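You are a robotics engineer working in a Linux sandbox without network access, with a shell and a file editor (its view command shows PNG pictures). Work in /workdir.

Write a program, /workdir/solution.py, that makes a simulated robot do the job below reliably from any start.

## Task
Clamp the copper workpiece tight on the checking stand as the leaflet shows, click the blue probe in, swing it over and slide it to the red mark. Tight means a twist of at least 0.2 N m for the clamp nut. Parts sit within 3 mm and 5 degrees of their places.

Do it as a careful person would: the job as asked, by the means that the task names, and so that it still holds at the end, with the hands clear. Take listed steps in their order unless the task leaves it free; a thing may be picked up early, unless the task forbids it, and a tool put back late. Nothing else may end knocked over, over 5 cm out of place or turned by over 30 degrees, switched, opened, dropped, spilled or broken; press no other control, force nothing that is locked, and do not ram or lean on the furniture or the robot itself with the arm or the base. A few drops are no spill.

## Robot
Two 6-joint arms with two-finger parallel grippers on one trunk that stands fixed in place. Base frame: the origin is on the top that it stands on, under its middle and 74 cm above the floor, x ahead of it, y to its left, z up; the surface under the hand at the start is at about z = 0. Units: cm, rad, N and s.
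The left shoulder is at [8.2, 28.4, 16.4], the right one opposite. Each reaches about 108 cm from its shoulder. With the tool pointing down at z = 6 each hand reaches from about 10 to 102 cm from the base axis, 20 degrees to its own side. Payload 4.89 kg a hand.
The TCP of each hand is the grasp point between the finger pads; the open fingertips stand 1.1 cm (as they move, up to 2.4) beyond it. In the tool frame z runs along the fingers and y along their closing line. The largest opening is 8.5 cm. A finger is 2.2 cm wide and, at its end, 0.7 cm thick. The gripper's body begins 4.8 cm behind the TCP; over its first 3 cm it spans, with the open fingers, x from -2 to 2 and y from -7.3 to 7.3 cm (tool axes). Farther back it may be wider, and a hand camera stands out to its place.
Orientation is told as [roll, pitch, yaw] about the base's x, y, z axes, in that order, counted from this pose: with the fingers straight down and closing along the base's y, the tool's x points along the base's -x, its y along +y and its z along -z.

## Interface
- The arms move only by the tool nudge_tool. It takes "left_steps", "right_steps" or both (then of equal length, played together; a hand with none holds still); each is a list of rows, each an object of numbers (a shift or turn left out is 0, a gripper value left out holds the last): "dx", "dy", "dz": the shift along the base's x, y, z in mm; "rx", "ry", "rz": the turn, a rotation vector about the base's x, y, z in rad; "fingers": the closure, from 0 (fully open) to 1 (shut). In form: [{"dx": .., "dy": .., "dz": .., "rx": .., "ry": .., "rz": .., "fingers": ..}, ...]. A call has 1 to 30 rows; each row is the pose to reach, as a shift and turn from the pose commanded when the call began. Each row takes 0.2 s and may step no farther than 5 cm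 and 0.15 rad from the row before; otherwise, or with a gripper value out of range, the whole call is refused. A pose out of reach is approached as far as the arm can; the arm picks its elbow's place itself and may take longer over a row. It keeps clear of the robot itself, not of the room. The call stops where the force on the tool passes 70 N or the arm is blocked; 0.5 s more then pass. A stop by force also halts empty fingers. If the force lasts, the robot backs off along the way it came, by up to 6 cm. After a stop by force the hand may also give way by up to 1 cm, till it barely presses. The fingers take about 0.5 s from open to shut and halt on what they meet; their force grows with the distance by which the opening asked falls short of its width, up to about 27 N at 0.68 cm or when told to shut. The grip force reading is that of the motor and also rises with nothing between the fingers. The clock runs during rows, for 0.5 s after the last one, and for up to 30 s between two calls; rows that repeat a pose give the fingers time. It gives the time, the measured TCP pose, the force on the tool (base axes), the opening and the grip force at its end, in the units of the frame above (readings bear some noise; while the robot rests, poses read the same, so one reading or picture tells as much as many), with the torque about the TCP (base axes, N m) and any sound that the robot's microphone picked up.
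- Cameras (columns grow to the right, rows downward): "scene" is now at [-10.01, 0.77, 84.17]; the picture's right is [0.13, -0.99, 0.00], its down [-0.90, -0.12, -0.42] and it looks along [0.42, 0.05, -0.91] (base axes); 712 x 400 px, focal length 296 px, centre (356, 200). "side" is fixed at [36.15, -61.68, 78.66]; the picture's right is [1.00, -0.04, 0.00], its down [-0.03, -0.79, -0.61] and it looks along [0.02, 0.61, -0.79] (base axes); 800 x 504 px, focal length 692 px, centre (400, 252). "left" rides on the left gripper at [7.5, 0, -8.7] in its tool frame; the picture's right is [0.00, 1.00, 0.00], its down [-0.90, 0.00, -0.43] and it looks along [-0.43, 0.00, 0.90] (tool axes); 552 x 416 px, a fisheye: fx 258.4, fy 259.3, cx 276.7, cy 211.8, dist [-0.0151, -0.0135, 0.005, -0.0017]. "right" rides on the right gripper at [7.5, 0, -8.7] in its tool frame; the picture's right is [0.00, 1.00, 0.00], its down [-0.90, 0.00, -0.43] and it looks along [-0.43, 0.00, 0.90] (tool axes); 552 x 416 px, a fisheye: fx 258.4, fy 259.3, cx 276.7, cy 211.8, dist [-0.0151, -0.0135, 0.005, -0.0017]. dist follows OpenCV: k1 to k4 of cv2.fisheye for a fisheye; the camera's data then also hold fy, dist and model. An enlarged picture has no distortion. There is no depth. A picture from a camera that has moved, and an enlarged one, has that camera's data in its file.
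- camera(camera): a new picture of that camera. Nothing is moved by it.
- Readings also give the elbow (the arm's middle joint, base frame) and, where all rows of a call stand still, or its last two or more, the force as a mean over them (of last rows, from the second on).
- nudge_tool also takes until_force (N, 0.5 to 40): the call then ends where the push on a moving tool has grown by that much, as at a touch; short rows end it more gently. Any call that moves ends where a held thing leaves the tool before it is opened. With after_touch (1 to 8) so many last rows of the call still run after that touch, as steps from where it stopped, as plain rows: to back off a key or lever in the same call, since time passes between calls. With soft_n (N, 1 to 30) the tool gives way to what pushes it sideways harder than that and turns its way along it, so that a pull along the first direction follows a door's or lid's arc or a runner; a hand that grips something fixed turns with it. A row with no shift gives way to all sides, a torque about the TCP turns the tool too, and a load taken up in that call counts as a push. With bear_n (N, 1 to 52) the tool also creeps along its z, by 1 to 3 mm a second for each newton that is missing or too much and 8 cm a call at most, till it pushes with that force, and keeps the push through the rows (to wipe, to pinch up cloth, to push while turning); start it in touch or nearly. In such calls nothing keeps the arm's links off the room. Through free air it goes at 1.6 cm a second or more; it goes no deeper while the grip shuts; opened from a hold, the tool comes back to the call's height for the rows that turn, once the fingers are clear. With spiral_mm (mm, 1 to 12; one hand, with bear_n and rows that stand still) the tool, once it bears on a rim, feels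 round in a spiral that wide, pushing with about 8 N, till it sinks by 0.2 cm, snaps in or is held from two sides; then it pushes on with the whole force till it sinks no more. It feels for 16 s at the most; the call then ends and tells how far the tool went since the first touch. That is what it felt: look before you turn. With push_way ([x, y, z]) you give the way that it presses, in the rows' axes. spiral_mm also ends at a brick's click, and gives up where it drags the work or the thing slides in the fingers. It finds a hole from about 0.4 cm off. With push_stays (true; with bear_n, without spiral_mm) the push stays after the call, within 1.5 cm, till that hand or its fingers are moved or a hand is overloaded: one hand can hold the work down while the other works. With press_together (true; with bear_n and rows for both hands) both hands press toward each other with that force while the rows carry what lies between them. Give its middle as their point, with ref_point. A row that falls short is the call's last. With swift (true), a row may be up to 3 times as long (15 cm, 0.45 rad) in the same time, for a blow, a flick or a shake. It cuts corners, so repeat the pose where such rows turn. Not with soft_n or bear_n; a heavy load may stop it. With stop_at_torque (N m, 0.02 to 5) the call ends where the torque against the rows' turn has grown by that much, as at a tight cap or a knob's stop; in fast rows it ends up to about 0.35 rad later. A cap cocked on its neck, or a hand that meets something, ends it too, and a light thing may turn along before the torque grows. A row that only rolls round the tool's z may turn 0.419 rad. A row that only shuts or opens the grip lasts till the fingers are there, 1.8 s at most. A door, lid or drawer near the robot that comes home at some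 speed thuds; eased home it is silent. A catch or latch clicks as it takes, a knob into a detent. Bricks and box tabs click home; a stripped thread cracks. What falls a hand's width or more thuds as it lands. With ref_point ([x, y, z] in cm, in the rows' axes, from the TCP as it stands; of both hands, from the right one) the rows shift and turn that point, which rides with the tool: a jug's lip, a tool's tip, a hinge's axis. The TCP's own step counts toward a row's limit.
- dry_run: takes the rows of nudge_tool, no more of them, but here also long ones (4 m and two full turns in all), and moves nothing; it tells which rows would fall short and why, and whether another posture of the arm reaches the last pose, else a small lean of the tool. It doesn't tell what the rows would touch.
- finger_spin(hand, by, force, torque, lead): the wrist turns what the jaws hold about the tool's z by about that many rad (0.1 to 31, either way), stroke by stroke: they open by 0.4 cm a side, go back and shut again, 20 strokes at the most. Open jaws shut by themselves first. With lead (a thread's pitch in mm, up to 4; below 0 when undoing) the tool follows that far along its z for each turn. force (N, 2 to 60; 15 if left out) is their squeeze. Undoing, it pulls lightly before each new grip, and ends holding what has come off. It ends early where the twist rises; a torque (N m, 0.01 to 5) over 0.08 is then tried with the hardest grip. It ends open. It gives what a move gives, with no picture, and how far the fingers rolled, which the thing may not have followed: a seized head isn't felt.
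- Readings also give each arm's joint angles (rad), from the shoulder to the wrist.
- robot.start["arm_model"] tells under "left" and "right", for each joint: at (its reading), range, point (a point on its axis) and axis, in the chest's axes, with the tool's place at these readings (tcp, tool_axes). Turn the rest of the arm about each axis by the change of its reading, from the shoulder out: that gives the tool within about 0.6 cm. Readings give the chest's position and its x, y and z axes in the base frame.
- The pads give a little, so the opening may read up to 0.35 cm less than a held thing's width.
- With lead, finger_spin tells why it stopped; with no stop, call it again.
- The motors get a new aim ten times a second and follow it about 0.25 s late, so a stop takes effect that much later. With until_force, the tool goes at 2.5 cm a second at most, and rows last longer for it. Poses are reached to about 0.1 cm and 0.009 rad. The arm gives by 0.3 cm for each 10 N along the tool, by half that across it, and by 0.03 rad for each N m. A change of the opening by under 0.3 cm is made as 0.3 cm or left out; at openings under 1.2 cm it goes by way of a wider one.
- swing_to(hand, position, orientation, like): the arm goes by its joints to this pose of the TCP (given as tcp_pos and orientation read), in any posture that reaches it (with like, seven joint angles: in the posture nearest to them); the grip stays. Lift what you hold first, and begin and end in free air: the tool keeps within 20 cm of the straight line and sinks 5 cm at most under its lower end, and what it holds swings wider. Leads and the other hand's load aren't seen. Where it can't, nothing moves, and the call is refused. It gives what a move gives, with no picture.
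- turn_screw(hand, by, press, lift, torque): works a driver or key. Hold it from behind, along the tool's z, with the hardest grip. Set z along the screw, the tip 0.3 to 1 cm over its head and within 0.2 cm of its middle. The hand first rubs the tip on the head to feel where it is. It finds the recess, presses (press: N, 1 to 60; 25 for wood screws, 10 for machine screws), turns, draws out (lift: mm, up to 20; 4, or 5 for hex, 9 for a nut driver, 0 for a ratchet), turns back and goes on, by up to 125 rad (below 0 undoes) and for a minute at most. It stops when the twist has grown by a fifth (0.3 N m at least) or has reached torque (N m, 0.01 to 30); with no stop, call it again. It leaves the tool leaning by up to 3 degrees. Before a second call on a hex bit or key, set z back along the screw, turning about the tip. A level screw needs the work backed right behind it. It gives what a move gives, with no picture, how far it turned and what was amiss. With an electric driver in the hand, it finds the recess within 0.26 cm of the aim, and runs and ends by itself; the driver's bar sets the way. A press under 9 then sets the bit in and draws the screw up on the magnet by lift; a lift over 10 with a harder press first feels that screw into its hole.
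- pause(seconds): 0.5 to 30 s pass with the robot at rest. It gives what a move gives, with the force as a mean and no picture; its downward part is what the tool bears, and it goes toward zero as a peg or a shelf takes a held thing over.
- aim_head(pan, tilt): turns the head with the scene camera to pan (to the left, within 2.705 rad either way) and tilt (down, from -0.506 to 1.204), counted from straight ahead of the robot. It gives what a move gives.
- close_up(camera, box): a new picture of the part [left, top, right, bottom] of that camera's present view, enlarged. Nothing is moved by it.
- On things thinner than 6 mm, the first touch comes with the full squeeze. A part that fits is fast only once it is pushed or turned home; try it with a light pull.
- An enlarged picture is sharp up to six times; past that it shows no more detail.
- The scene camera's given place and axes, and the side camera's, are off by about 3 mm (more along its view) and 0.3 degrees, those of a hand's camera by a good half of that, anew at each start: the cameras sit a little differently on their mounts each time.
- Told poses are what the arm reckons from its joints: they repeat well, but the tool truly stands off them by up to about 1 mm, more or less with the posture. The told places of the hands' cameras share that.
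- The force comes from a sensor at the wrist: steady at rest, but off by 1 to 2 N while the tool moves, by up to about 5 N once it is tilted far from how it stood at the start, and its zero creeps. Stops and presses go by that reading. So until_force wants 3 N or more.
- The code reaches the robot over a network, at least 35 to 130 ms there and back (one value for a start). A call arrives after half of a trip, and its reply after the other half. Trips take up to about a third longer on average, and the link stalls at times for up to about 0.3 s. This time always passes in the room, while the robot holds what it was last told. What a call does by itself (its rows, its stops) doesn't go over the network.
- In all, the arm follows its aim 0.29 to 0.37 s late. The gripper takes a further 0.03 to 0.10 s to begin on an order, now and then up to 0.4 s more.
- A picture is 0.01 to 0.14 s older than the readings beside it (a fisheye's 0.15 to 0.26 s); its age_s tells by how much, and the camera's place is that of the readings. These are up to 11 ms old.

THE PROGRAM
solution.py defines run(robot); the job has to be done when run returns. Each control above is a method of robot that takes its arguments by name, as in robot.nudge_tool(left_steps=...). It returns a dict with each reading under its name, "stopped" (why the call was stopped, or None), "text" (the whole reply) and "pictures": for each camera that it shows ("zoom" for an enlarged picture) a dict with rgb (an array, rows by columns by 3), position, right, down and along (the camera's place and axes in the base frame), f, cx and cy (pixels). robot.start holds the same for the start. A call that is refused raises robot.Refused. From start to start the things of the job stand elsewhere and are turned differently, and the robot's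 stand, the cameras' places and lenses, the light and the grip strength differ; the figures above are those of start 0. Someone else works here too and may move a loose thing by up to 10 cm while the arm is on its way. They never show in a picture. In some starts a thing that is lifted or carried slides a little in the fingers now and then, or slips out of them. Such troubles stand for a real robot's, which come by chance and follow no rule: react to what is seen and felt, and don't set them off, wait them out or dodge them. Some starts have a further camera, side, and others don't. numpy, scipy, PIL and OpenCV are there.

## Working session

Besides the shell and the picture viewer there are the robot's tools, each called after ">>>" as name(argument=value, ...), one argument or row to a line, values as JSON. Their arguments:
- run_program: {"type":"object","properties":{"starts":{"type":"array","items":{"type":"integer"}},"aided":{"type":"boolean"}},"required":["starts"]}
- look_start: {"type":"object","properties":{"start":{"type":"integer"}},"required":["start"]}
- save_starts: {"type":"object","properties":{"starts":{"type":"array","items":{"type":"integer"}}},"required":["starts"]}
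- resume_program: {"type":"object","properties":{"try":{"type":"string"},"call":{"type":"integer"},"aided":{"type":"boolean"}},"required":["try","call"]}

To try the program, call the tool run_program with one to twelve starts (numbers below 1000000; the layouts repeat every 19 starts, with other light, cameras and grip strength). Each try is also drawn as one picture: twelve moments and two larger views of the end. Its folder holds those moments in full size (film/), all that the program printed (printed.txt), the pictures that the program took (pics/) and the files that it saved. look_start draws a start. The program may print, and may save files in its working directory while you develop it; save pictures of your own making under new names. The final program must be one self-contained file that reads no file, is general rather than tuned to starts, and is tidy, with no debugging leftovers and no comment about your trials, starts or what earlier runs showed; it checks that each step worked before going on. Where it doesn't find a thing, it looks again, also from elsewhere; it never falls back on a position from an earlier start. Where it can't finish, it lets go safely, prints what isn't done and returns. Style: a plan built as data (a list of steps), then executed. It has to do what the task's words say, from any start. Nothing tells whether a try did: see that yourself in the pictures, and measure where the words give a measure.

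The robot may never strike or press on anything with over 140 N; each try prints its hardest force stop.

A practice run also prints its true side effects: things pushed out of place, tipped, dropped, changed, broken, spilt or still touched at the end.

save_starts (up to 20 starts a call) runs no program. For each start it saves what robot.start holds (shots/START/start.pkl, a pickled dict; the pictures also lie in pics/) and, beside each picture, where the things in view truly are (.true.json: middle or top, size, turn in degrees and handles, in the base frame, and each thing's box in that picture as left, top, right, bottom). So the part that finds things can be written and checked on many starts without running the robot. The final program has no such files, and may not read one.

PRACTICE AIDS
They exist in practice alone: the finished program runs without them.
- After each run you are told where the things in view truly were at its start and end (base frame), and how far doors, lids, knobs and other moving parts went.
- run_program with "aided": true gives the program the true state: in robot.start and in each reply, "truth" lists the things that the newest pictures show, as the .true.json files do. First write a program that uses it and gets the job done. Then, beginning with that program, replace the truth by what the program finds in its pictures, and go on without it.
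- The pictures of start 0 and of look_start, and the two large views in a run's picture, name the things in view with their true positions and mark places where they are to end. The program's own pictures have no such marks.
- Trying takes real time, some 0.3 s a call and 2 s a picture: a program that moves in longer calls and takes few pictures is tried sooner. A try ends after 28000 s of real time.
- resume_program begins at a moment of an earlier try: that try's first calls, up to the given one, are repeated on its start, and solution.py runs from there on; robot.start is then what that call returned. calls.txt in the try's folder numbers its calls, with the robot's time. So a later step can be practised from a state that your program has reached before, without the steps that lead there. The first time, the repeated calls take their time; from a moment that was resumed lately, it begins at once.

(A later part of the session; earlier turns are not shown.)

>>> run_program(
  starts=[20,24,31],
)

```text
start 20: the program ran to its end; ended at 381 s after 226 calls; force stops 0; side effects: none; picture: runs/062_start20/film.png
truly, at the start (base frame, cm): locating pin middle [15.1, -9.7, 1.5], turned 178.0 degrees; locating pin middle [22.9, -2.1, 1.5], turned -150.0 degrees; copper test workpiece middle [17.3, 6.2, 0.8], turned -111.0 degrees; clamp washer middle [44.5, 5.5, 2.1], turned -90.0 degrees; clamp nut middle [36.4, 17.6, 0.8], turned -95.0 degrees; gauging probe middle [27.0, -28.0, 6.6], turned -90.0 degrees; swing arm middle [42.3, -20.3, 8.0], turned to 80.0 degrees (shut 0.0, open 80.0); probe slide middle [40.9, -21.8, 7.9], slid to 0.0 (shut 0.0, open 4.2); probe leaflet middle [60.6, -5.5, 13.3], turned -88.0 degrees; notebook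 middle [60.0, 30.0, 0.7], turned -84.0 degrees
truly, at the end (base frame, cm): locating pin middle [33.0, -5.7, 2.1], turned -112.0 degrees; locating pin middle [33.0, -15.3, 2.1], turned -149.0 degrees; copper test workpiece middle [32.9, -10.5, 2.8], turned -90.0 degrees; clamp washer middle [44.5, 5.5, 2.1], turned -90.0 degrees; clamp nut middle [36.4, 17.6, 0.8], turned -95.0 degrees; gauging probe middle [27.0, -28.0, 6.6], turned -90.0 degrees; swing arm middle [42.3, -20.3, 8.0], turned to 80.0 degrees (shut 0.0, open 80.0); probe slide middle [40.9, -21.8, 7.9], slid to 0.0 (shut 0.0, open 4.2); probe leaflet middle [60.6, -5.5, 13.3], turned -88.0 degrees
truly, parts that move: swing arm turns from 0 (shut) to 80 (open) degrees: 80 at the start, 80 to 80 on the way, 80 at the end; probe slide slides from 0 (shut) to 42 (open) mm: 0 at the start, 0 to 0 on the way, 0 at the end
The job is done.

start 24: the program ran to its end; ended at 604 s after 340 calls; force stops 0; side effects: none; picture: runs/062_start24/film.png
truly, at the start (base frame, cm): locating pin middle [36.0, 34.3, 1.5], turned 78.0 degrees; locating pin middle [27.8, 26.8, 1.5], turned -104.0 degrees; copper test workpiece middle [17.7, 6.1, 0.8], turned -111.0 degrees; clamp washer middle [39.5, 15.5, 2.1], turned -90.0 degrees; clamp nut middle [47.2, 17.9, 0.8], turned 7.0 degrees; gauging probe middle [22.0, -18.0, 6.6], turned -90.0 degrees; swing arm middle [37.3, -10.3, 8.0], turned to 80.0 degrees (shut 0.0, open 80.0); probe slide middle [35.9, -11.8, 7.9], slid to 0.0 (shut 0.0, open 4.2); notebook middle [55.0, 40.0, 0.7], turned -84.0 degrees; probe leaflet middle [52.8, -12.8, 13.3], turned -96.0 degrees
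truly, at the end (base frame, cm): locating pin middle [28.0, 4.3, 2.1], turned 112.0 degrees; locating pin middle [28.0, -5.3, 2.1], turned -102.0 degrees; copper test workpiece middle [27.9, -0.5, 2.8], turned -90.0 degrees; clamp washer middle [39.5, 15.5, 2.1], turned -90.0 degrees; clamp nut middle [47.2, 17.9, 0.8], turned 7.0 degrees; gauging probe middle [22.0, -18.0, 6.6], turned -90.0 degrees; probe leaflet middle [52.8, -12.8, 13.3], turned -96.0 degrees; probe slide middle [35.9, -11.8, 7.9], slid to 0.0 (shut 0.0, open 4.2); swing arm middle [37.3, -10.3, 8.0], turned to 80.0 degrees (shut 0.0, open 80.0)
truly, parts that move: swing arm turns from 0 (shut) to 80 (open) degrees: 80 at the start, 80 to 80 on the way, 80 at the end; probe slide slides from 0 (shut) to 42 (open) mm: 0 at the start, 0 to 0 on the way, 0 at the end
Setback while trying to put in the second pin: the left hand was stopped on its way: stopped in row 9 (left hand): the held thing left the tool; the c
Setback while trying to put in the second pin: the fingers did not get round the pin.
The job is done.

start 31: the program ran to its end; ended at 424 s after 263 calls; force stops 0; side effects: none; picture: runs/062_start31/film.png
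truly, at the start (base frame, cm): locating pin middle [30.4, 18.8, 1.5], turned -64.0 degrees; locating pin middle [36.9, 9.6, 1.5], turned 30.0 degrees; copper test workpiece middle [25.5, -3.1, 0.8], turned -86.0 degrees; clamp washer middle [44.5, 10.5, 2.1], turned -90.0 degrees; clamp nut middle [17.8, 17.4, 0.8], turned -172.0 degrees; gauging probe middle [27.0, -23.0, 6.6], turned -90.0 degrees; probe leaflet middle [58.6, -1.0, 13.3], turned -86.0 degrees; swing arm middle [42.3, -15.3, 8.0], turned to 80.0 degrees (shut 0.0, open 80.0); probe slide middle [40.9, -16.8, 7.9], slid to 0.0 (shut 0.0, open 4.2); notebook middle [60.0, 35.0, 0.7], turned -84.0 degrees
truly, at the end (base frame, cm): locating pin middle [33.0, -0.7, 2.1], turned -175.0 degrees; locating pin middle [33.0, -10.3, 2.1], turned 31.0 degrees; copper test workpiece middle [33.0, -5.5, 2.8], turned -90.0 degrees; clamp washer middle [44.5, 10.5, 2.1], turned -90.0 degrees; clamp nut middle [17.8, 17.4, 0.8], turned -172.0 degrees; gauging probe middle [27.0, -23.0, 6.6], turned -90.0 degrees; probe slide middle [40.9, -16.8, 7.9], slid to 0.0 (shut 0.0, open 4.2); swing arm middle [42.3, -15.3, 8.0], turned to 80.0 degrees (shut 0.0, open 80.0); probe leaflet middle [58.6, -1.0, 13.3], turned -86.0 degrees
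truly, parts that move: swing arm turns from 0 (shut) to 80 (open) degrees: 80 at the start, 80 to 80 on the way, 80 at the end; probe slide slides from 0 (shut) to 42 (open) mm: 0 at the start, 0 to 0 on the way, 0 at the end
Setback while trying to lay the workpiece on the pins: the fingers did not get round the workpiece.
The job is done.
```

```bash
cd /workdir; for s in 20 24 31; do echo == $s; grep -n -A12 "Done: put in the second pin" runs/062_start$s/log.txt | cut -c1-220 | head -24; done; grep -n -A30 "Done: put in the second pin" runs/062_start31/log.txt | cut -c1-220 | tail -18
```

```text
== 20
25:[140 225] Done: put in the second pin.
26-[148 240] approach left [15.67  2.03  2.4  -1.93  0.  ] room 0.72 cost 0.79 try 0
27-[150 241] examine workpiece 1.01 [17.23  6.14  0.8  -1.94  0.  ] [ 0.02 -0.    0.   -0.01  0.  ] []
28-[159 266] dragged [0.68 3.43 0.  ] [ 0.65  3.42  0.03 -0.01 -0.  ] 4.37 [ 0.8 -0.5 -0.5]
29-[176 281] survey workpiece [(0.68, [17.8, 9.5, 0.8, -2.0, 0.0])] probe [(0.84, [27.0, -28.1, 6.6, 0.0, 0.0])] nut [(0.94, [36.3, 17.4, 0.8, 0.0, 0.0])] washer [(0.87, [44.4, 5.4, 2.1, 0.0, 0.0])]
30-[182 300] approach left [22.46  6.15 22.    0.    0.  ] room 11.2 cost 0.06 try 0
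31-[184 301] look round [17.21  6.15  0.  ] [(0.89, [17.8, 9.6, 0.8, -1.9, 0.0])]
32-[189 316] approach left [17.84  9.56  2.5  -1.94  0.  ] room 0.82 cost 0.69 try 0
33-[191 317] examine workpiece 0.9 [17.87  9.58  0.8   4.35  0.  ] [0.03 0.02 0.   6.29 0.  ] []
34-[199 337] gripped [17.86  9.57  2.49 -1.93 -0.  ] [-0.01 -0.01 -0.01 -0.   -0.  ] 4.37 [ 0.3  0.8 -0.2] [40.4, 0.2]
35-[202 340] hold workpiece [-0.02  0.   -1.69  0.    0.  ] sunk 0.79 [ 0.01 -0.02  0.02  0.    0.  ] askew 0.77 [ 0.01 -0.02  0.    0.    0.  ] False
36-[205 348] approach left [ 32.92 -10.57   4.47  -1.57  -0.01] room 0.74 cost 0.69 try 0
37-[207 350] hold workpiece [-0.02 -0.   -1.67  0.    0.01] sunk 0.83 [-0.09 -0.02  0.04  0.    0.  ] askew 0.81 [-0.09 -0.02  0.04  0.    0.  ] False
== 24
50:[254 451] Done: put in the second pin.
51-[262 466] approach left [15.99  1.97  2.4  -1.94  0.  ] room 0.72 cost 0.8 try 0
52-[264 467] examine workpiece 0.96 [17.67  6.11  0.8  -1.94  0.  ] [0.09 0.03 0.   0.   0.  ] []
53-[273 490] dragged [-1.94 -2.91  0.  ] [-1.89 -2.86  0.    0.    0.  ] 4.35 [0.  0.8 0. ]
54-[290 505] survey workpiece [(0.69, [15.6, 3.3, 0.8, -1.9, 0.0])] probe [(0.85, [22.0, -18.1, 6.6, 0.0, 0.0])] nut [(0.93, [47.0, 17.8, 0.8, 0.0, 0.0])] washer [(1.02, [39.4, 15.5, 2.1, 0.0, 0.0])]
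55-[296 525] approach left [22.83  6.08 22.    0.    0.  ] room 11.54 cost 0.06 try 0
56-[298 526] look round [17.58  6.08  0.  ] [(0.85, [15.6, 3.4, 0.8, -1.9, 0.0])]
57-[303 540] approach left [15.62  3.37  2.5  -1.94  0.  ] room 0.82 cost 0.65 try 0
58-[305 541] examine workpiece 0.87 [15.69  3.29  0.8  -1.94  0.  ] [ 0.08 -0.08  0.    0.01  0.  ] []
59-[313 560] gripped [15.68  3.33  2.52 -1.93 -0.  ] [-0.01  0.04  0.02  0.   -0.  ] 4.35 [0.  0.6 0.6] [30.6, 0.1]
60-[316 563] hold workpiece [ 0.03  0.   -1.72  0.    0.  ] sunk 0.77 [0.01 0.02 0.   0.   0.01] askew 0.75 [ 0.1   0.02 -0.08  0.    0.01] False
61-[319 570] approach left [27.9  -0.36  4.51 -1.57 -0.01] room 0.78 cost 0.65 try 0
62-[321 571] hold workpiece [ 0.04  0.   -1.72  0.    0.01] sunk 0.77 [-0.05  0.    0.04  0.    0.01] askew 0.77 [-0.06  0.    0.06  0.    0.01] False
== 31
25:[134 206] Done: put in the second pin.
26-[138 214] no approach right [25.19  1.27  2.4  -7.77  0.  ] tries 0 room 0.09
27-[139 215] no approach left [25.19  1.27  2.4  -7.77  0.  ] tries 0 room 0.09
28-[144 222] approach right [25.72 -5.31  3.64  0.    0.  ] room 1.62 cost 0.06 try 0
29-[146 223] examine workpiece 0.88 [25.54 -3.08  0.8   4.8   0.  ] [-0.01  0.04  0.    6.29  0.  ] []
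30-[155 245] dragged [-3.43 -0.68  0.  ] [-3.51 -0.66 -0.05  0.01 -0.  ] 2.82 [-0.3  0.4 -0.4]
31-[172 258] survey workpiece [(0.66, [22.1, -3.8, 0.8, 4.8, 0.0])] probe [(0.89, [27.1, -23.1, 6.6, 0.0, 0.0])] nut [(0.73, [17.8, 17.3, 0.8, 0.0, 0.0])] washer [(0.92, [44.5, 10.5, 2.1, 0.0, 0.0])]
32-[178 276] approach right [30.8  -3.12 22.    0.    0.  ] room 14.91 cost 0.05 try 0
33-[180 277] look round [25.55 -3.12  0.  ] [(0.87, [22.1, -3.8, 0.8, 4.8, 0.0])]
34-[184 290] approach right [22.12 -3.82  2.5   1.64  0.  ] room 0.82 cost 0.63 try 0
35-[186 291] examine workpiece 1.07 [22.07 -3.74  0.8   4.78  0.  ] [-0.05  0.08  0.    0.    0.  ] []
36-[192 307] gripped [22.11 -3.77  3.1   1.64 -0.01] [ 0.04 -0.03  0.6   0.   -0.01] 5.82 [-0.1  0.9  1. ] [0.2, 0.0]
37-[194 310] Setback while trying to lay the workpiece on the pins: the fingers did not get round the workpiece.
35-[186 291] examine workpiece 1.07 [22.07 -3.74  0.8   4.78  0.  ] [-0.05  0.08  0.    0.    0.  ] []
36-[192 307] gripped [22.11 -3.77  3.1   1.64 -0.01] [ 0.04 -0.03  0.6   0.   -0.01] 5.82 [-0.1  0.9  1. ] [0.2, 0.0]
37-[194 310] Setback while trying to lay the workpiece on the pins: the fingers did not get round the workpiece.
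38-[212 324] survey workpiece [(0.67, [20.2, 2.2, 0.8, -1.5, 0.0]), (0.34, [20.4, -1.0, 0.8, 1.6, 0.0])] probe [(0.89, [27.1, -23.1, 6.6, 0.0, 0.0])] nut [(0.73, [17.8, 17.3, 0.8, 0.0, 0.0])] washer [(0.92, [44.5, 10.5, 
39-[218 342] approach right [27.32 -3.74 22.    0.    0.  ] room 15.57 cost 0.06 try 0
40-[220 343] look round [22.07 -3.74  0.  ] [(0.99, [20.1, 2.2, 0.8, -1.5, 0.0]), (0.34, [20.4, -1.0, 0.8, 1.6, 0.0])]
41-[226 360] approach left [20.15  2.2   2.5  -1.51  0.  ] room 0.82 cost 0.6 try 0
42-[228 362] examine workpiece 0.75 [20.19  2.26  0.8   4.77  0.  ] [0.05 0.06 0.   6.28 0.  ] []
43-[236 381] gripped [20.22  2.27  2.49 -1.51 -0.  ] [ 0.03  0.01 -0.01  0.   -0.  ] 4.35 [-1.9  1.9  1.7] [27.5, 0.0]
44-[239 384] hold workpiece [ 0.   -0.   -1.69  0.    0.  ] sunk 0.78 [-0.03  0.05  0.02  0.    0.01] askew 0.74 [-0.01  0.05  0.01  0.    0.01] False
45-[242 391] approach left [33.01 -5.47  4.47 -1.57 -0.01] room 0.73 cost 0.66 try 0
46-[244 392] hold workpiece [-0.03  0.   -1.67  0.    0.01] sunk 0.81 [-0.01  0.06  0.01  0.    0.  ] askew 0.81 [-0.01  0.06  0.02  0.    0.01] False
47-[251 406] touch [-0.03  0.06  0.03  0.    0.  ] [-0.1 -0.3 -0.2] True
48-[252 409] press [0.02 0.01 0.01 0.01 0.  ] [-2.7  2.5 12.1] False
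49-[258 414] seated workpiece 0.91 [ 0.   -0.01 -0.02  0.01  0.  ]
50-[258 414] Done: lay the workpiece on the pins.
51-[263 424] Done: clear the hands.
52-[263 424] The job is done.
```

```bash
cd /workdir; cat src/10_geometry.py src/20_vision.py src/25_room.py
```

```text
import re
from dataclasses import dataclass
from functools import cached_property
from itertools import chain

import cv2
import numpy as np
from scipy.optimize import least_squares
from scipy.spatial.transform import Rotation

UP = np.array([0.0, 0.0, 1.0])
QUARTER = np.pi / 2


# ---------------------------------------------------------------- geometry
# A pose is [x, y, z, yaw, pitch]: cm in the base frame, a turn about the
# vertical, then a lean about the turned y axis (a hand's closing line).

def pose_of(position, yaw=0.0, pitch=0.0):
    return np.array([*position, yaw, pitch], float)


def axes_of(pose):
    """The rotation matrix of a pose, or of each in an array of poses."""
    pose = np.asarray(pose, float)
    cy, sy = np.cos(pose[..., 3]), np.sin(pose[..., 3])
    cp, sp = np.cos(pose[..., 4]), np.sin(pose[..., 4])
    cells = [cy * cp, -sy, cy * sp, sy * cp, cy, sy * sp, -sp, 0 * sp, cp]
    return np.stack(cells, -1).reshape(pose.shape[:-1] + (3, 3))


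def point_on(pose, local):
    """Points given in a pose's own axes, in the base frame."""
    return pose[:3] + np.asarray(local, float) @ axes_of(pose).T


def shifted(pose, shift):
    """The pose, or each in an array of poses, shifted along the base's axes."""
    return np.concatenate([pose[..., :3] + shift, pose[..., 3:]], -1)


def moved(pose, local):
    """The pose shifted along its own axes."""
    return shifted(pose, axes_of(pose) @ local)


def backed(pose, distance):
    return moved(pose, (0, 0, distance))


def at_height(pose, z):
    return pose_of((*pose[:2], z), *pose[3:])


def subdivided(path, step, turn):
    """Poses along a path, at most that far apart, resting once at each corner."""
    poses = []
    for start, end in zip(path, path[1:]):
        change = end - start
        count = max(np.linalg.norm(change[:3]) / step, np.hypot(*change[3:]) / turn)
        poses += list(np.linspace(start, end, int(count) + 2))
    return np.array(poses[1:])


def unit(vectors):
    return vectors / (np.linalg.norm(vectors, axis=-1, keepdims=True) + 1e-9)


def wrapped(angle, period=2 * np.pi):
    return (angle + period / 2) % period - period / 2


def grid(pose, **offsets):
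    """All poses made by adding these offsets (x, y, z, yaw, pitch) to one."""
    ranges = [offsets.get(k, [0.0]) for k in ("x", "y", "z", "yaw", "pitch")]
    return pose + np.stack(np.meshgrid(*ranges, indexing="ij"), -1).reshape(-1, 5)


def with_yaws(places, yaws, pitch=0.0):
    poses = np.zeros((len(places), len(yaws), 5))
    poses[..., :3], poses[..., 3], poses[..., 4] = places[:, None], yaws, pitch
    return poses.reshape(-1, 5)


def around(reach, step):
    count = int(round(reach / step))
    return np.arange(-count, count + 1) * step


# ------------------------------------------------------------------ vision
# A thing is found by laying its outline over the edges in a picture. An
# outline is an array of samples, each a point, the edge's direction there
# and a normal that has to face the camera for the edge to show.

def ring(radius, z, centre=(0, 0), facing=(0, 1), count=16):
    """A level circle; facing is its normal as (outward, upward)."""
    angle = (np.arange(count) + 0.5) * 2 * np.pi / count
    out = np.stack([np.cos(angle), np.sin(angle), 0 * angle], 1)
    return np.stack([radius * out + [*centre, z], np.cross(UP, out),
                     facing[0] * out + facing[1] * UP], 1)


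def line(start, end, facing=(0, 0, 1), count=8):
    start, end = np.array(start, float), np.array(end, float)
    points = start + np.outer((np.arange(count) + 0.5) / count, end - start)
    return np.stack(np.broadcast_arrays(points, unit(end - start), facing), 1)


def flanks(radius, low, high, count=8):
    """The two silhouette lines of a cylinder."""
    return np.vstack([line((0, y, low), (0, y, high), (1, 0, 0), count)
                      for y in (-radius, radius)])


def shading(radius, low, high, count=10):
    """Lines of light and shade along a cylinder, which show when it is seen from the side."""
    return np.vstack([line((radius * np.cos(a), radius * np.sin(a), low),
                           (radius * np.cos(a), radius * np.sin(a), high), (1, 0, -1), count)
                      for a in (-0.64, -0.2, 0.2, 0.64)])


def rectangle(x0, x1, y0, y1, z, corner=0.5, count=8):
    """A level rectangle without its rounded corners."""
    return np.vstack(
        [line((x, y0 + corner, z), (x, y1 - corner, z), count=count) for x in (x0, x1)]
        + [line((x0 + corner, y, z), (x1 - corner, y, z), count=count) for y in (y0, y1)])


class Outline:
    def __init__(self, *edges, turned=False, glance=0.0):
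        """A turned body looks alike from all round: its x axis faces the eye.

        A face that is seen at a flatter angle than glance shows no edges.
        """
        self.samples = np.vstack(edges)
        self.turned, self.glance = turned, glance

    def above(self, z):
        """The outline of a thing that is hidden up to that level."""
        return Outline(self.samples[self.samples[:, 0, 2] > z], turned=self.turned, glance=self.glance)

    def mirrored(self, z):
        """The outline's mirror image about that level."""
        return Outline(self.samples * [1, 1, -1] + np.outer((2 * z, 0, 0), UP), turned=self.turned)

    def placed(self, poses, eye):
        """Points, directions and visibility for each of the poses."""
        axes = axes_of(poses)
        if self.turned:
            side = unit(np.cross(axes[..., 2], eye - poses[:, :3]))
            axes = np.stack([np.cross(side, axes[..., 2]), side, axes[..., 2]], -1)
        moved = self.samples.reshape(-1, 3) @ axes.transpose(0, 2, 1)
        points = moved[:, 0::3] + poses[:, None, :3]
        facing = np.einsum("nmk,nmk->nm", moved[:, 2::3], eye - points)
        return points, moved[:, 1::3], facing > self.glance * np.linalg.norm(eye - poses[:, None, :3], axis=2)


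class View:
    """An undistorted picture with its camera and its edges."""

    def __init__(self, picture, mount=np.zeros(6)):
        self.picture = picture
        self.rgb = np.asarray(picture["rgb"], np.float32)
        self.focal = picture["f"]
        self.centre = np.array([picture["cx"], picture["cy"]])
        self.fields = {}
        self.correct(mount)

    def correct(self, mount):
        """Allow for the shift and turn of the camera on its mount."""
        self.mount = mount  #DEV
        told = np.array([self.picture[k] for k in ("right", "down", "along")])
        self.eye = self.picture["position"] + mount[:3] @ told
        self.axes = Rotation.from_rotvec(mount[3:]).as_matrix() @ told

    def project(self, points):
        local = (points - self.eye) @ self.axes.T
        return self.centre + self.focal * local[..., :2] / np.maximum(local[..., 2:], 0.1)

    def on_level(self, pixels, z):
        """Where the rays through these pixels meet the level z."""
        rays = self.axes[2] + (pixels - self.centre) / self.focal @ self.axes[:2]
        return self.eye + rays * (z - self.eye[2]) / rays[..., 2:]

    def pixels_per_cm(self, point):
        return self.focal / ((point - self.eye) @ self.axes[2])

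    def sample(self, image, pixels):
        """The image's values at these pixels, zero outside it."""
        flat = pixels.reshape(-1, 2).astype(np.float32)
        maps = np.pad(flat, ((0, 256 - len(flat) % 256), (0, 0))).reshape(-1, 256, 2)
        values = cv2.remap(image, maps, None, cv2.INTER_LINEAR).reshape((-1,) + image.shape[2:])
        return values[:len(flat)].reshape(pixels.shape[:-1] + image.shape[2:])

    @cached_property
    def colours(self):
        """A mask for each kind of colour, judged against the grey of the table."""
        rgb = cv2.blur(self.rgb, (3, 3)) + 1
        light = rgb.mean(2)
        tint = rgb / light[..., None]
        tint /= np.median(tint[np.ptp(tint, axis=2) < 0.3], axis=0)
        warm = tint[..., 0] - tint[..., 2]
        green = tint[..., 1] - (tint[..., 0] + tint[..., 2]) / 2
        light = light / np.median(light)
        lit, glare = light > 0.25, (rgb[..., 0] > 240) & (warm > 0.1)
        masks = {
            "copper": glare | lit & (warm > 0.65) & (green < -0.03) & (green > -0.35),
            "wood": lit & (warm > 0.3) & (warm < 0.85) & (green > -0.02),
            "red": (warm > 0.6) & (green < -0.45),
            "yellow": lit & (warm > 0.7) & (green > 0.1),
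            "blue": warm < -0.85,
            "slate": lit & (warm < -0.1) & (warm > -0.42),
            "black": light < 0.52,
            "steel": (light > 0.35) & (abs(warm) < 0.25),
        }
        return {name: mask.astype(np.float32) for name, mask in masks.items()}

    def uncovered(self, solids):
        """A mask of the picture without the silhouettes of these solids."""
        mask = np.ones(self.rgb.shape[:2], np.float32)
        for solid in solids:
            corners = solid.corners()
            if ((corners - self.eye) @ self.axes[2]).max() > 3:
                pixels = np.clip(self.project(corners), -20000, 20000).astype(np.int32)
                cv2.fillConvexPoly(mask, cv2.convexHull(pixels), 0)
        return mask

    def edges(self, blur):
        """Per pixel, the edge's doubled direction; weak edges count fully."""
        blur = round(max(blur, 0.8), 1)
        if blur not in self.fields:
            mix = np.array([[1, 1, 1], [0.7, 0, -0.7], [-0.4, 0.8, -0.4]], np.float32)
            smooth = cv2.GaussianBlur(self.rgb @ mix.T / 3, (0, 0), blur)
            gy, gx = np.gradient(smooth, axis=(0, 1))
            energy = (gx * gx + gy * gy).sum(2)
            noise = 3 * np.median(energy) + (0.3 / blur) ** 2
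            level = cv2.GaussianBlur(energy, (0, 0), 1.5 * blur) + 0.25 * energy + noise
            field = np.dstack([(gx * gx - gy * gy).sum(2), 2 * (gx * gy).sum(2)])
            self.fields[blur] = (field / level[..., None]).astype(np.float32)
        return self.fields[blur]

    @cached_property
    def streaks(self):
        """Per pixel, by how much a narrow streak near it outshines its sides."""
        scale = self.pixels_per_cm(self.on_level(np.array(self.rgb.shape[1::-1]) / 2, 1))
        wide, near = (cv2.getStructuringElement(cv2.MORPH_ELLIPSE, (int(size * scale) | 1,) * 2)
                      for size in (1.3, 0.5))
        light = cv2.blur(self.rgb.mean(2), (3, 3)) + 5
        return cv2.dilate(light / cv2.morphologyEx(light, cv2.MORPH_OPEN, wide) - 1, near)

    def gleam(self, poses):
        """How brightly a steel rod at each pose shines along its length, from 0 to 1."""
        points = poses[:, None, :3] + around(1.0, 0.5)[:, None] * axes_of(poses)[:, None, :, 2]
        return np.clip(self.sample(self.streaks, self.project(points)).min(1), 0, 1)

    def trace(self, outline, poses):
        """Pixels, normals in the picture and visibility of an outline."""
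        points, directions, shown = outline.placed(poses, self.eye)
        pixels = self.project(points)
        along = unit(self.project(points + 0.01 * directions) - pixels)
        return pixels, along[..., ::-1] * [1, -1], shown

    def agreement(self, pixels, normals, blur):
        field = self.sample(self.edges(blur), pixels)
        nx, ny = normals[..., 0], normals[..., 1]
        return field[..., 0] * (nx * nx - ny * ny) + field[..., 1] * 2 * nx * ny

    def score(self, outline, poses, grain):
        """How well each pose fits, about 0 to 1, for edges blurred by grain cm."""
        poses = np.atleast_2d(poses)
        blur = grain * self.pixels_per_cm(poses[:, :3].mean(0))
        scores = []
        for first in range(0, len(poses), 2000):
            pixels, normals, shown = self.trace(outline, poses[first:first + 2000])
            total = (self.agreement(pixels, normals, blur) * shown).sum(1)
            scores.append(total / np.maximum(shown.sum(1), 1))
        return np.concatenate(scores)

    def snap(self, outline, pose, grain):
        """For each sample of the outline, the nearest edge across it."""
        blur = max(grain * self.pixels_per_cm(pose[:3]), 0.8)
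        pixels, normals, shown = (a[0] for a in self.trace(outline, pose[None]))
        steps = np.linspace(-3, 3, 49)
        across = pixels[:, None] + normals[:, None] * steps[:, None] * blur
        profile = self.agreement(across, normals[:, None], blur)
        peak = (profile * np.exp(-steps ** 2 / 10)).argmax(1)
        near = np.maximum(profile, 0) ** 2 * (abs(steps - steps[peak, None]) < 1.1)
        offset = near @ steps / (near.sum(1) + 1e-6) * blur
        weight = np.clip(profile[np.arange(len(peak)), peak], 0, 1) * shown / blur
        return pixels + normals * offset[:, None], normals * weight[:, None]


def fit(sightings, start, spread, grains):
    """Adjust values till the outlines lie on their edges.

    sightings(values) lists (view, outline, pose); spread is how far each
    value may plausibly be off, zero for one that is known.
    """
    start, spread = np.array(start, float), np.array(spread, float)

    def misfit(free, targets):
        rests = [free]
        for (view, outline, pose), (edge, pull) in zip(sightings(start + free * spread), targets):
            pixels = view.project(outline.placed(pose[None], view.eye)[0][0])
            gap = 2 * ((pixels - edge) * pull).sum(1)
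            rests.append(np.sign(gap) * np.sqrt(np.log1p(gap ** 2)))
        return np.concatenate(rests)

    free = np.zeros(len(start))
    for grain in grains:
        targets = [view.snap(outline, pose, grain)
                   for view, outline, pose in sightings(start + free * spread)]
        free = least_squares(misfit, free, args=(targets,), method="lm", max_nfev=200).x
    return start + free * spread


# --------------------------------------------------------------- clearance
# Obstacles are solids; a hand is a set of balls, each [x, y, z, radius].

OPEN = 8.52


@dataclass(eq=False)
class Solid:
    """A box in its pose's axes, widened all round by a radius."""
    pose: np.ndarray
    half: tuple
    radius: float = 0.0

    def distance(self, points):
        past = abs((points - self.pose[:3]) @ axes_of(self.pose)) - self.half
        flat = (np.linalg.norm(np.maximum(past[..., :2], 0), axis=-1)
                + np.minimum(past[..., :2].max(-1), 0) - self.radius)
        upright = past[..., 2]
        return (np.hypot(np.maximum(flat, 0), np.maximum(upright, 0))
                + np.minimum(np.maximum(flat, upright), 0))

    def top(self):
        return self.corners()[:, 2].max()

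    def is_under(self, points):
        """Whether each point is over this (level) solid."""
        return self.distance(points * [1, 1, 0] + self.pose[2] * UP) < 0

    def corners(self):
        angle = (np.arange(24) + 0.5) * np.pi / 6
        out = np.stack([np.cos(angle), np.sin(angle), np.arange(24) - 11.5], 1)
        return point_on(self.pose, np.sign(out) * self.half + self.radius * out * [1, 1, 0])


def block(frame, xs, ys, zs, radius=0.0):
    spans = np.array([xs, ys, zs], float)
    return Solid(moved(frame, spans.mean(1)), np.ptp(spans, axis=1) / 2, radius)


def post(frame, centre, radius, low, high):
    return block(frame, centre[:1] * 2, centre[1:] * 2, (low, high), radius)


def gaps(balls, solids):
    """For each set of balls, its least distance from each of the solids."""
    return np.stack([(solid.distance(balls[..., :3]) - balls[..., 3]).min(-1)
                     for solid in solids], -1)


def sight_lines(eyes, point):
    """For each of the eyes, points (as balls) along its way to a point."""
    centres = point + np.arange(1.5, 16, 0.7)[:, None] * unit(eyes - point)[:, None]
    return np.pad(centres, ((0, 0), (0, 0), (0, 1)))


def finger_reach(width):
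    """How far the fingertips stand beyond the TCP at this opening."""
    return np.interp(width, (0, 1.24, 2.56, 4.24, 5.9, OPEN), (2.41, 2.44, 2.38, 2.23, 1.91, 1.1))


def gripper_balls(width):
    """The gripper and its camera in the hand's axes, z toward the wrist."""
    tip, inner = -finger_reach(width), width / 2
    finger = [(x, inner + 0.38, tip + z, 0.42) for x in (-0.72, 0, 0.72) for z in (0.42, 1.2, 2)]
    finger += [(x, inner + 0.85, tip + z, 0.5) for x in (-0.4, 0.4) for z in (1.1, 1.9)]
    finger += [(x, inner + 0.7, tip + 3, 0.7) for x in (-0.5, 0.5)]
    finger += [(x, inner + 0.7, tip + 4.7, 0.9) for x in (-1.1, 1.1)]
    finger += [(0, inner + 1.7, tip + 4.8, 1.4), (0, inner / 2 + 3, 5.2, 1.7),
               (0, 5.1, 7.5, 1.8), (0, 1.6, 5.4, 2.0), (0, 2, 8, 2.6)]
    body = [(0, 0, 11, 4.3), (0, 0, 15, 4.2), (0, 0, 19, 4.5), (-4.5, 0, 13, 2), (-7.6, 0, 9.8, 2.8)]
    return np.vstack([finger, np.multiply(finger, [1, -1, 1, 1]), body])
```

```bash
cd /workdir; cat src/30_things.py src/40_search.py
```

```text
# -------------------------------------------------------------- the things
# Shapes in cm, each in its own axes. Loose parts have their middle at zero.

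SIDE, BEVEL, DOWN, FOOT = (1, 0), (1, 1), (0, -1), (1, -1.5)
LAPS = around(2 * np.pi, 2 * np.pi)
ANY_YAW = around(4.0, 0.2)
LEANS = (0, -0.2, 0.2, -0.35, 0.35, -0.55, 0.55, 0.8, 1.0, 1.15)
SLANTS = (1.0, 0.8, -0.55, -0.4)


def lies(pitch):
    return abs(np.sin(pitch)) > 0.5


@dataclass(eq=False)
class Part:
    name: str
    outline: Outline
    colour: str
    half: tuple     # half its length, width and height
    rests: tuple    # (height of its middle, pitch) in which it can rest
    tips: float     # the fingertips' level on it, from its middle
    match: float    # the least score of its outline that is believed
    grain: float = 0.08
    two_ended: bool = False
    perch: float = 0.0  # the height of its middle on its wooden block, if it has one
    play: tuple = (0.8, 0.05)   # how far off the fingers' middle and how askew it may be held
    detail: Outline = None      # what shows of it in the fingers, if that is more

    def has_heading(self, pose):
        return not self.outline.turned or lies(pose[4])

    def is_sure(self, score):
        return score > self.match + 0.15

    def spans(self, pose, grips):
        """The part's width between the fingers at each grip: across it, or from end to end."""
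        by_ends = self.has_heading(pose) & (abs(np.sin(grips[..., 3] - pose[3])) > 0.7)
        return 2 * np.where(by_ends, self.half[2], self.half[1])

    def grips(self, pose, floor):
        """The poses of a hand that grip the part, if that rests so on this floor.

        A part that is not upright is taken at a slant, so that the hand can tip it
        a quarter turn and set it down again; or else straight from above.
        A short one that lies close to something may be taken by its ends.
        """
        turns = [0, np.pi] if self.has_heading(pose) else [0]
        if pose[4]:
            one_way = self.has_heading(pose) and not self.two_ended
            aside = max(self.tips + 0.25, 1.7 - self.half[2]) if lies(pose[4]) else 0.4
            ways = [(turn, lean, aside * np.sign(lean)) for turn in turns for lean in (0, *SLANTS)
                    if not (one_way and lean * np.cos(turn) < 0)]
            if lies(pose[4]) and max(self.half) < 3:
                ways += [(turn + QUARTER + askew, 0, aside) for turn in turns
                         for askew in around(0.4, 0.2) for aside in around(0.9, 0.3)]
            level = max(pose[2] - 1.2, floor + 0.1)
        else:
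            ways = [(turn, 0, aside) for turn in turns for aside in (0, -0.7, 0.7)]
            ways += [(turn, lean, 0) for turn in turns for lean in LEANS[1:] if self.half[2] < 3]
            level = max(pose[2] + self.tips, floor + 0.1)
        yaws = pose[3] + LAPS if self.has_heading(pose) else ANY_YAW
        grips = np.array([(pose[0] + aside * np.cos(yaw + turn), pose[1] + aside * np.sin(yaw + turn),
                           level + 1.1 * (np.cos(lean) + abs(np.sin(lean))), yaw + turn, lean)
                          for turn, lean, aside in ways for yaw in yaws])
        if pose[4]:
            grips[grips[:, 4] == 0, 2] += max(pose[2] - floor - 3, 0)
        reaches = finger_reach(self.spans(pose, grips)) - 1.1
        return shifted(grips, reaches[:, None] * axes_of(grips)[..., 2])

    def solids(self, pose):
        length, width, height = self.half
        if self.outline.turned:
            return [post(pose, (0, 0), width, -height, height)]
        return [block(pose, (-length, length), (-width, width), (-height, 0.4)),
                post(pose, BOSS, 1.4, 0, height)]


BOSS = (2.2, 0)
PIN = Part("pin", Outline(
    ring(0.38, 1.5, facing=BEVEL), ring(0.5, 1.33, facing=BEVEL), flanks(0.5, -1.3, 1.3),
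    shading(0.5, -1.3, 1.3), ring(0.5, -1.35, facing=SIDE, count=24), ring(0.38, -1.5, facing=FOOT),
    turned=True),
    "steel", (0.5, 0.5, 1.5), ((1.5, 0), (0.5, QUARTER)), tips=0.35, match=0.42, two_ended=True)
PAST_PIN = [Outline(flanks(0.5, *span, 6), shading(0.5, *span, 4), turned=True)
            for span in ((2.5, 4.5), (-4.5, -2.5))]
BOSS_RINGS = Outline(ring(1.39, 0.8, BOSS), ring(0.52, 0.8, BOSS))
WORKPIECE_FACE = Outline(rectangle(-5.68, 5.68, -2.19, 2.19, 0.4), ring(0.64, 0.4, (4.8, 0)),
                         ring(0.64, 0.4, (-4.8, 0)), ring(0.57, 0.4, (-1.6, 0)))
WORKPIECE = Part(
    "workpiece",
    Outline(WORKPIECE_FACE.samples, BOSS_RINGS.samples, WORKPIECE_FACE.mirrored(-0.2).samples, glance=0.2),
    "copper", (5.7, 2.2, 0.8), ((0.8, 0), (5.7, QUARTER), (0.75, 3.2)), tips=-0.5, match=0.42, grain=0.16)
WASHER = Part("washer", Outline(
    ring(1.28, 0.15, count=32), ring(0.46, 0.15), ring(1.3, -0.15, facing=SIDE), turned=True),
    "steel", (1.3, 1.3, 0.2), ((0.2, 0),), tips=-0.22, match=0.6, perch=2.1,
    detail=Outline(ring(1.255, 0.2, count=32), ring(0.5, 0.2), ring(1.3, -0.15, facing=SIDE), turned=True))
NUT = Part("nut", Outline(
    ring(1.27, 0.75, count=24), ring(1.27, 0.75, facing=SIDE), ring(0.46, 0.75), flanks(1.28, -0.3, 0.7, 3),
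    ring(1.27, -0.28, facing=SIDE, count=24), ring(1.27, -0.28, facing=DOWN),
    ring(0.8, -0.75, facing=FOOT, count=24), ring(0.46, -0.75, facing=DOWN), turned=True),
    "black", (1.3, 1.3, 0.75), ((0.75, 0), (1.3, QUARTER), (0.75, np.pi)),
    tips=-0.45, match=0.45, play=(0.15, 0.05))
PROBE = Part("probe", Outline(
    ring(0.62, 5.8), ring(1.15, 5.15, facing=BEVEL, count=24), flanks(1.15, -0.7, 4.65),
    ring(1.15, -0.8, facing=SIDE, count=24), turned=True),
    "blue", (1.15, 1.15, 6.0), ((1.15, QUARTER),), tips=2.9, match=0.55, perch=6.6, play=(6.0, QUARTER),
    detail=Outline(
        ring(0.43, 6.05), ring(0.62, 5.53, facing=SIDE), ring(0.99, 5.53), flanks(1.15, -0.4, 4.65),
        *(ring(1.15, z, facing=SIDE, count=24) for z in (5.24, -0.55)),
        *(ring(1.15, z, facing=(1, -0.3)) for z in (0.68, 1.18, 1.68)),
        flanks(0.6, -4.4, -2.6, 4), ring(0.6, -4.5, facing=SIDE, count=32), turned=True))

# The stand's zero is on the table, under the middle of its blue plate.
PLATE_TOP = 2.0
HOLES = ((-8.25, -5.3), (-8.25, 4.3))
STUD = (-8.25, 1.1)
THREAD_LEAD = 1.25  # mm
PIVOT = (1.77, -4.92)
BOLTS = ((-3.48, -7.51), (-3.48, 7.23), (3.58, 7.23))
STAND = Outline(
    rectangle(-11.7, -4.77, -8.5, 8.46, PLATE_TOP, 0.8, 10),
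    rectangle(-4.77, 4.75, -8.5, 8.46, PLATE_TOP, 0.8, 10)[10:],
    *(ring(0.54, 1.92, hole) for hole in HOLES),
    *(ring(0.57, 2.22, bolt, count=12) for bolt in BOLTS),
    ring(1.1, 9.7, PIVOT), ring(0.34, 4.3, STUD, count=12))


def stand_solids(pose):
    return [block(pose, (-11.2, 4.25), (-8, 8), (0, PLATE_TOP), 0.5),
            post(pose, PIVOT, 2.0, 0, 9.7), post(pose, STUD, 0.45, 0, 4.3),
            *(post(pose, bolt, 0.6, 0, 2.25) for bolt in BOLTS)]


# The swing arm's zero is under the pivot; swung home it has the stand's yaw.
# The slide's zero is the arm's, shifted outward by its travel.
KNOB = (-13.5, 0)
KNOB_TOP = 11.2
SOCKET = (-7.2, 2.2)
SOCKET_TOP = 8.8
SCALE_TOP = 8.0
SWING_ARM = Outline(
    ring(1.1, 9.7), ring(0.7, KNOB_TOP, KNOB), line((-5.2, -2.44, SCALE_TOP), (-14, -2.44, SCALE_TOP)),
    *(line((-2, y, 8.45), (-12.5, y, 8.45), count=12) for y in (-0.79, 0.79)))
SLIDE = Outline(ring(0.63, SOCKET_TOP, SOCKET), ring(1.19, SOCKET_TOP, SOCKET, count=24),
                rectangle(-8.45, -5.95, -1.1, 1.1, SOCKET_TOP, 0.2, 4)[:12])


def swing_solids(arm, slide):
    return [block(arm, (-14.3, 0), (-2.5, 0.8), (7, 8.45)), post(arm, KNOB, 0.7, 8, KNOB_TOP),
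            block(slide, (-8.45, -5.95), (-1.2, 1.2), (6.8, SOCKET_TOP)),
            post(slide, SOCKET, 1.2, 6.8, SOCKET_TOP)]


# The leaflet's zero is the middle of its foot; it leans back from there.
LEAFLET_LEAN = 0.495
LEAFLET = Outline(
    line((0, -21, 0), (0, 21, 0), count=40),
    *(line((0, y, 0), (8.6, y, 15.9), count=16) for y in (-21, 21)))


def leaflet_solid(pose):
    return block(pose_of(pose[:3], pose[3], LEAFLET_LEAN), (-0.2, 12), (-21, 21), (-1, 30.5), 0.4)


# ------------------------------------------------------------------ search

AREA = np.array([[3.0, -38.0], [68.0, 44.0]])   # the table's part that is searched
OVERVIEW = AREA + [[-1, -7], [12, 7]]


def level_grid(area, z, step):
    xs, ys = (np.arange(low, high, step) for low, high in area.T)
    return np.stack(np.broadcast_arrays(xs[:, None], ys[None], z), -1)


def area_round(point, reach):
    return point[:2] + np.array([[-reach], [reach]])


def seeds(view, colour, area, z, step, radius):
    """Places at the level z around which the picture mostly has that colour."""
    places = level_grid(area, z, step)
    share = view.sample(view.colours[colour], view.project(places))
    share = cv2.blur(share, (max(1, int(2 * radius / step)),) * 2)
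    return places[share > 0.6]


def among_edges(view, places, reach, grain):
    """Those of the places around which the picture has many edges."""
    scale = view.pixels_per_cm(places.mean(0))
    density = cv2.blur(np.linalg.norm(view.edges(grain * scale), axis=2), (int(2 * reach * scale) | 1,) * 2)
    return places[view.sample(density, view.project(places)) > 0.31]


def best_apart(poses, scores, apart, count):
    """The best (score, pose) pairs, none nearer to a better one than that."""
    found = []
    while len(poses) and len(found) < count:
        best = scores.argmax()
        found.append((scores[best], poses[best]))
        keep = np.linalg.norm(poses[:, :2] - poses[best, :2], axis=1) > apart
        poses, scores = poses[keep], scores[keep]
    return found


def best_of(found):
    return max(found, key=lambda pair: pair[0], default=(0.0, None))


def polished(view, outline, pose, spread, grain):
    """The pose fitted ever more finely, with its score."""
    pose = fit(lambda p: [(view, outline, p)], pose, spread, (grain, 0.7 * grain, 0.5 * grain))
    return view.score(outline, pose, 0.5 * grain)[0], pose


def find_fixture(view, outline, places, yaws, grain):
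    """The best (score, pose) of a big thing standing on the table."""
    poses = with_yaws(places.reshape(-1, 3) * [1, 1, 0], yaws)
    rough = best_apart(poses, view.score(outline, poses, grain), 1.0, 5) if len(poses) else []
    return best_of(polished(view, outline, pose, [1, 1, 0, 0.1, 0], grain) for _, pose in rough)


def misgiving(view, part, pose, solids, black):
    """What speaks against a match: a less usual rest, or signs of something else.

    The nut's underside has faint edges, so a match counts for more.
    """
    def blackness(radius):
        return view.sample(black, view.project(pose[:3] + ring(radius, 0)[:, 0])).mean()

    doubt = 0.09 * lies(pose[4])
    if part is NUT:
        doubt += 0.3 * blackness(2.7) + 0.4 * max(0.6 - blackness(0.8), 0)
        doubt -= 0.13 * (axes_of(pose)[:, 2] @ (view.eye - pose[:3]) < 0)
    if part is WORKPIECE and pose[4]:
        boss = (view.score(BOSS_RINGS.mirrored(-0.2), pose, grain)[0] for grain in (0.08, 0.16))
        doubt = 0.12 + 0.5 * max(0, *boss)
    if part is PIN:
        core = view.project(point_on(pose, np.outer((0, 1.5), UP)))
        doubt += 0.3 * blackness(1.9) + 0.3 * (1 - view.sample(view.colours["steel"], core).min())
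        doubt += 0.15 * sum(max(view.score(edges, pose, 0.08)[0], 0) for edges in PAST_PIN)
        doubt += np.clip(0.8 - min(solid.distance(pose[:3]) for solid in solids), 0, 0.3)
        doubt += 0.17 * (pose[2] > PLATE_TOP + 1)
    return doubt


def find_part(view, part, floor, z, pitch, area, solids):
    """Likely (score, pose) pairs of a part over a floor, with its middle at the level z.

    Places at which the picture shows one of the solids are passed over.
    """
    def sheen(poses):
        return 0.35 * view.gleam(poses) if part is PIN and pitch else np.zeros(len(poses))

    def best(poses, blur, count):
        return best_apart(poses, view.score(outline, poses, blur) + sheen(poses), 0.8, count)

    outline, grain, step = part.outline, part.grain, 3 * part.grain
    places = seeds(view, part.colour, area, z, step, 0.8 * (min(part.half) if lies(pitch) else part.half[1]))
    places = places[floor.is_under(places)]
    if len(places) and part.colour in ("steel", "black"):
        places = among_edges(view, places, 1.3 * part.half[1], grain)
    ends = places[:, None] + np.outer((-0.9, 1.0), UP) * part.half[1 if lies(pitch) else 2]
    uncovered = view.uncovered(solids)
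    places = places[view.sample(uncovered, view.project(ends)).any(1)]
    if not len(places):
        return []
    turn, yaws, flips = 0, [0.0], [0.0]
    if part.has_heading(pose_of(places[0], 0, pitch)):
        turn, flips = 1.3 * step / max(part.half), [0, np.pi][:2 - part.two_ended]
        yaws = around(len(flips) * QUARTER, turn)
    blur, count = (1.3 * grain, 40) if part is PIN else (1.8 * grain, 20)
    nearby = around(5 * grain, grain)
    found = [best(grid(pose, x=nearby, y=nearby, yaw=flip + np.unique([-turn / 2, 0, turn / 2])), grain, 1)[0]
             for _, pose in best(with_yaws(places, yaws, pitch), blur, count) for flip in flips]
    black = view.colours["black"] * uncovered
    found.sort(key=lambda pair: misgiving(view, part, pair[1], solids, black) - pair[0])
    fitted = [polished(view, outline, pose, [0.15, 0.15, 0, turn / 3, 0], grain) for _, pose in found[:6]]
    return [(score + sheen(pose[None])[0] - misgiving(view, part, pose, solids, black), pose)
            for score, pose in fitted]


def find_propped(view, part, pose):
    """If a part near that pose plainly leans on something, the pose in which it would lie level."""
    starts = grid(pose, z=[0.4], yaw=[0] if part.has_heading(pose) else [0, QUARTER], pitch=[-0.4, 0.4])
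    score, seen = best_of(polished(view, part.outline, start, [0.4, 0.4, 0.4, 0.2, 0.2], 0.15)
                          for start in starts)
    return pose_of((*seen[:2], pose[2]), seen[3], pose[4]) if part.is_sure(score - 0.1) else None


def find_slide(view, arm):
    """The (score, frame) of the slide on the arm, while its socket is empty."""
    frames = np.array([moved(arm, (-travel, 0, 0)) for travel in np.arange(-0.3, 4.6, 0.1)])
    frame = frames[view.score(SLIDE, frames, 0.1).argmax()]
    return polished(view, SLIDE, frame, [0.05, 0.05, 0, 0, 0], 0.08)


def place_on_scale(view, arm, colour):
    """How far out along the arm's scale a colour shows, or None."""
    pixels = np.argwhere(view.colours[colour])[:, ::-1]
    along, across, _ = ((view.on_level(pixels, SCALE_TOP) - arm[:3]) @ axes_of(arm)).T
    places = -along[(along > -13) & (along < -5) & (across > -2.3) & (across < -1.0)]
    return np.median(places) if len(places) > 10 else None


def find_wood(view):
    """The level rectangles, as (pose, half sizes), that wooden blocks stand on."""
    step, wood = 0.2, view.colours["wood"]
    seen = [view.sample(wood, view.project(level_grid(AREA, z, step))) > 0.5 for z in (0, 1)]
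    blobs = cv2.findContours((seen[0] & seen[1]).astype(np.uint8), cv2.RETR_EXTERNAL,
                             cv2.CHAIN_APPROX_SIMPLE)[0]
    boxes = [cv2.minAreaRect(blob[..., ::-1].copy()) for blob in blobs]
    return [(pose_of((*(AREA[0] + step * np.array(middle)), 0), np.radians(angle)),
             step * (np.array(size) + 1) / 2)
            for middle, size, angle in boxes if min(size) * step > 2.2]
```

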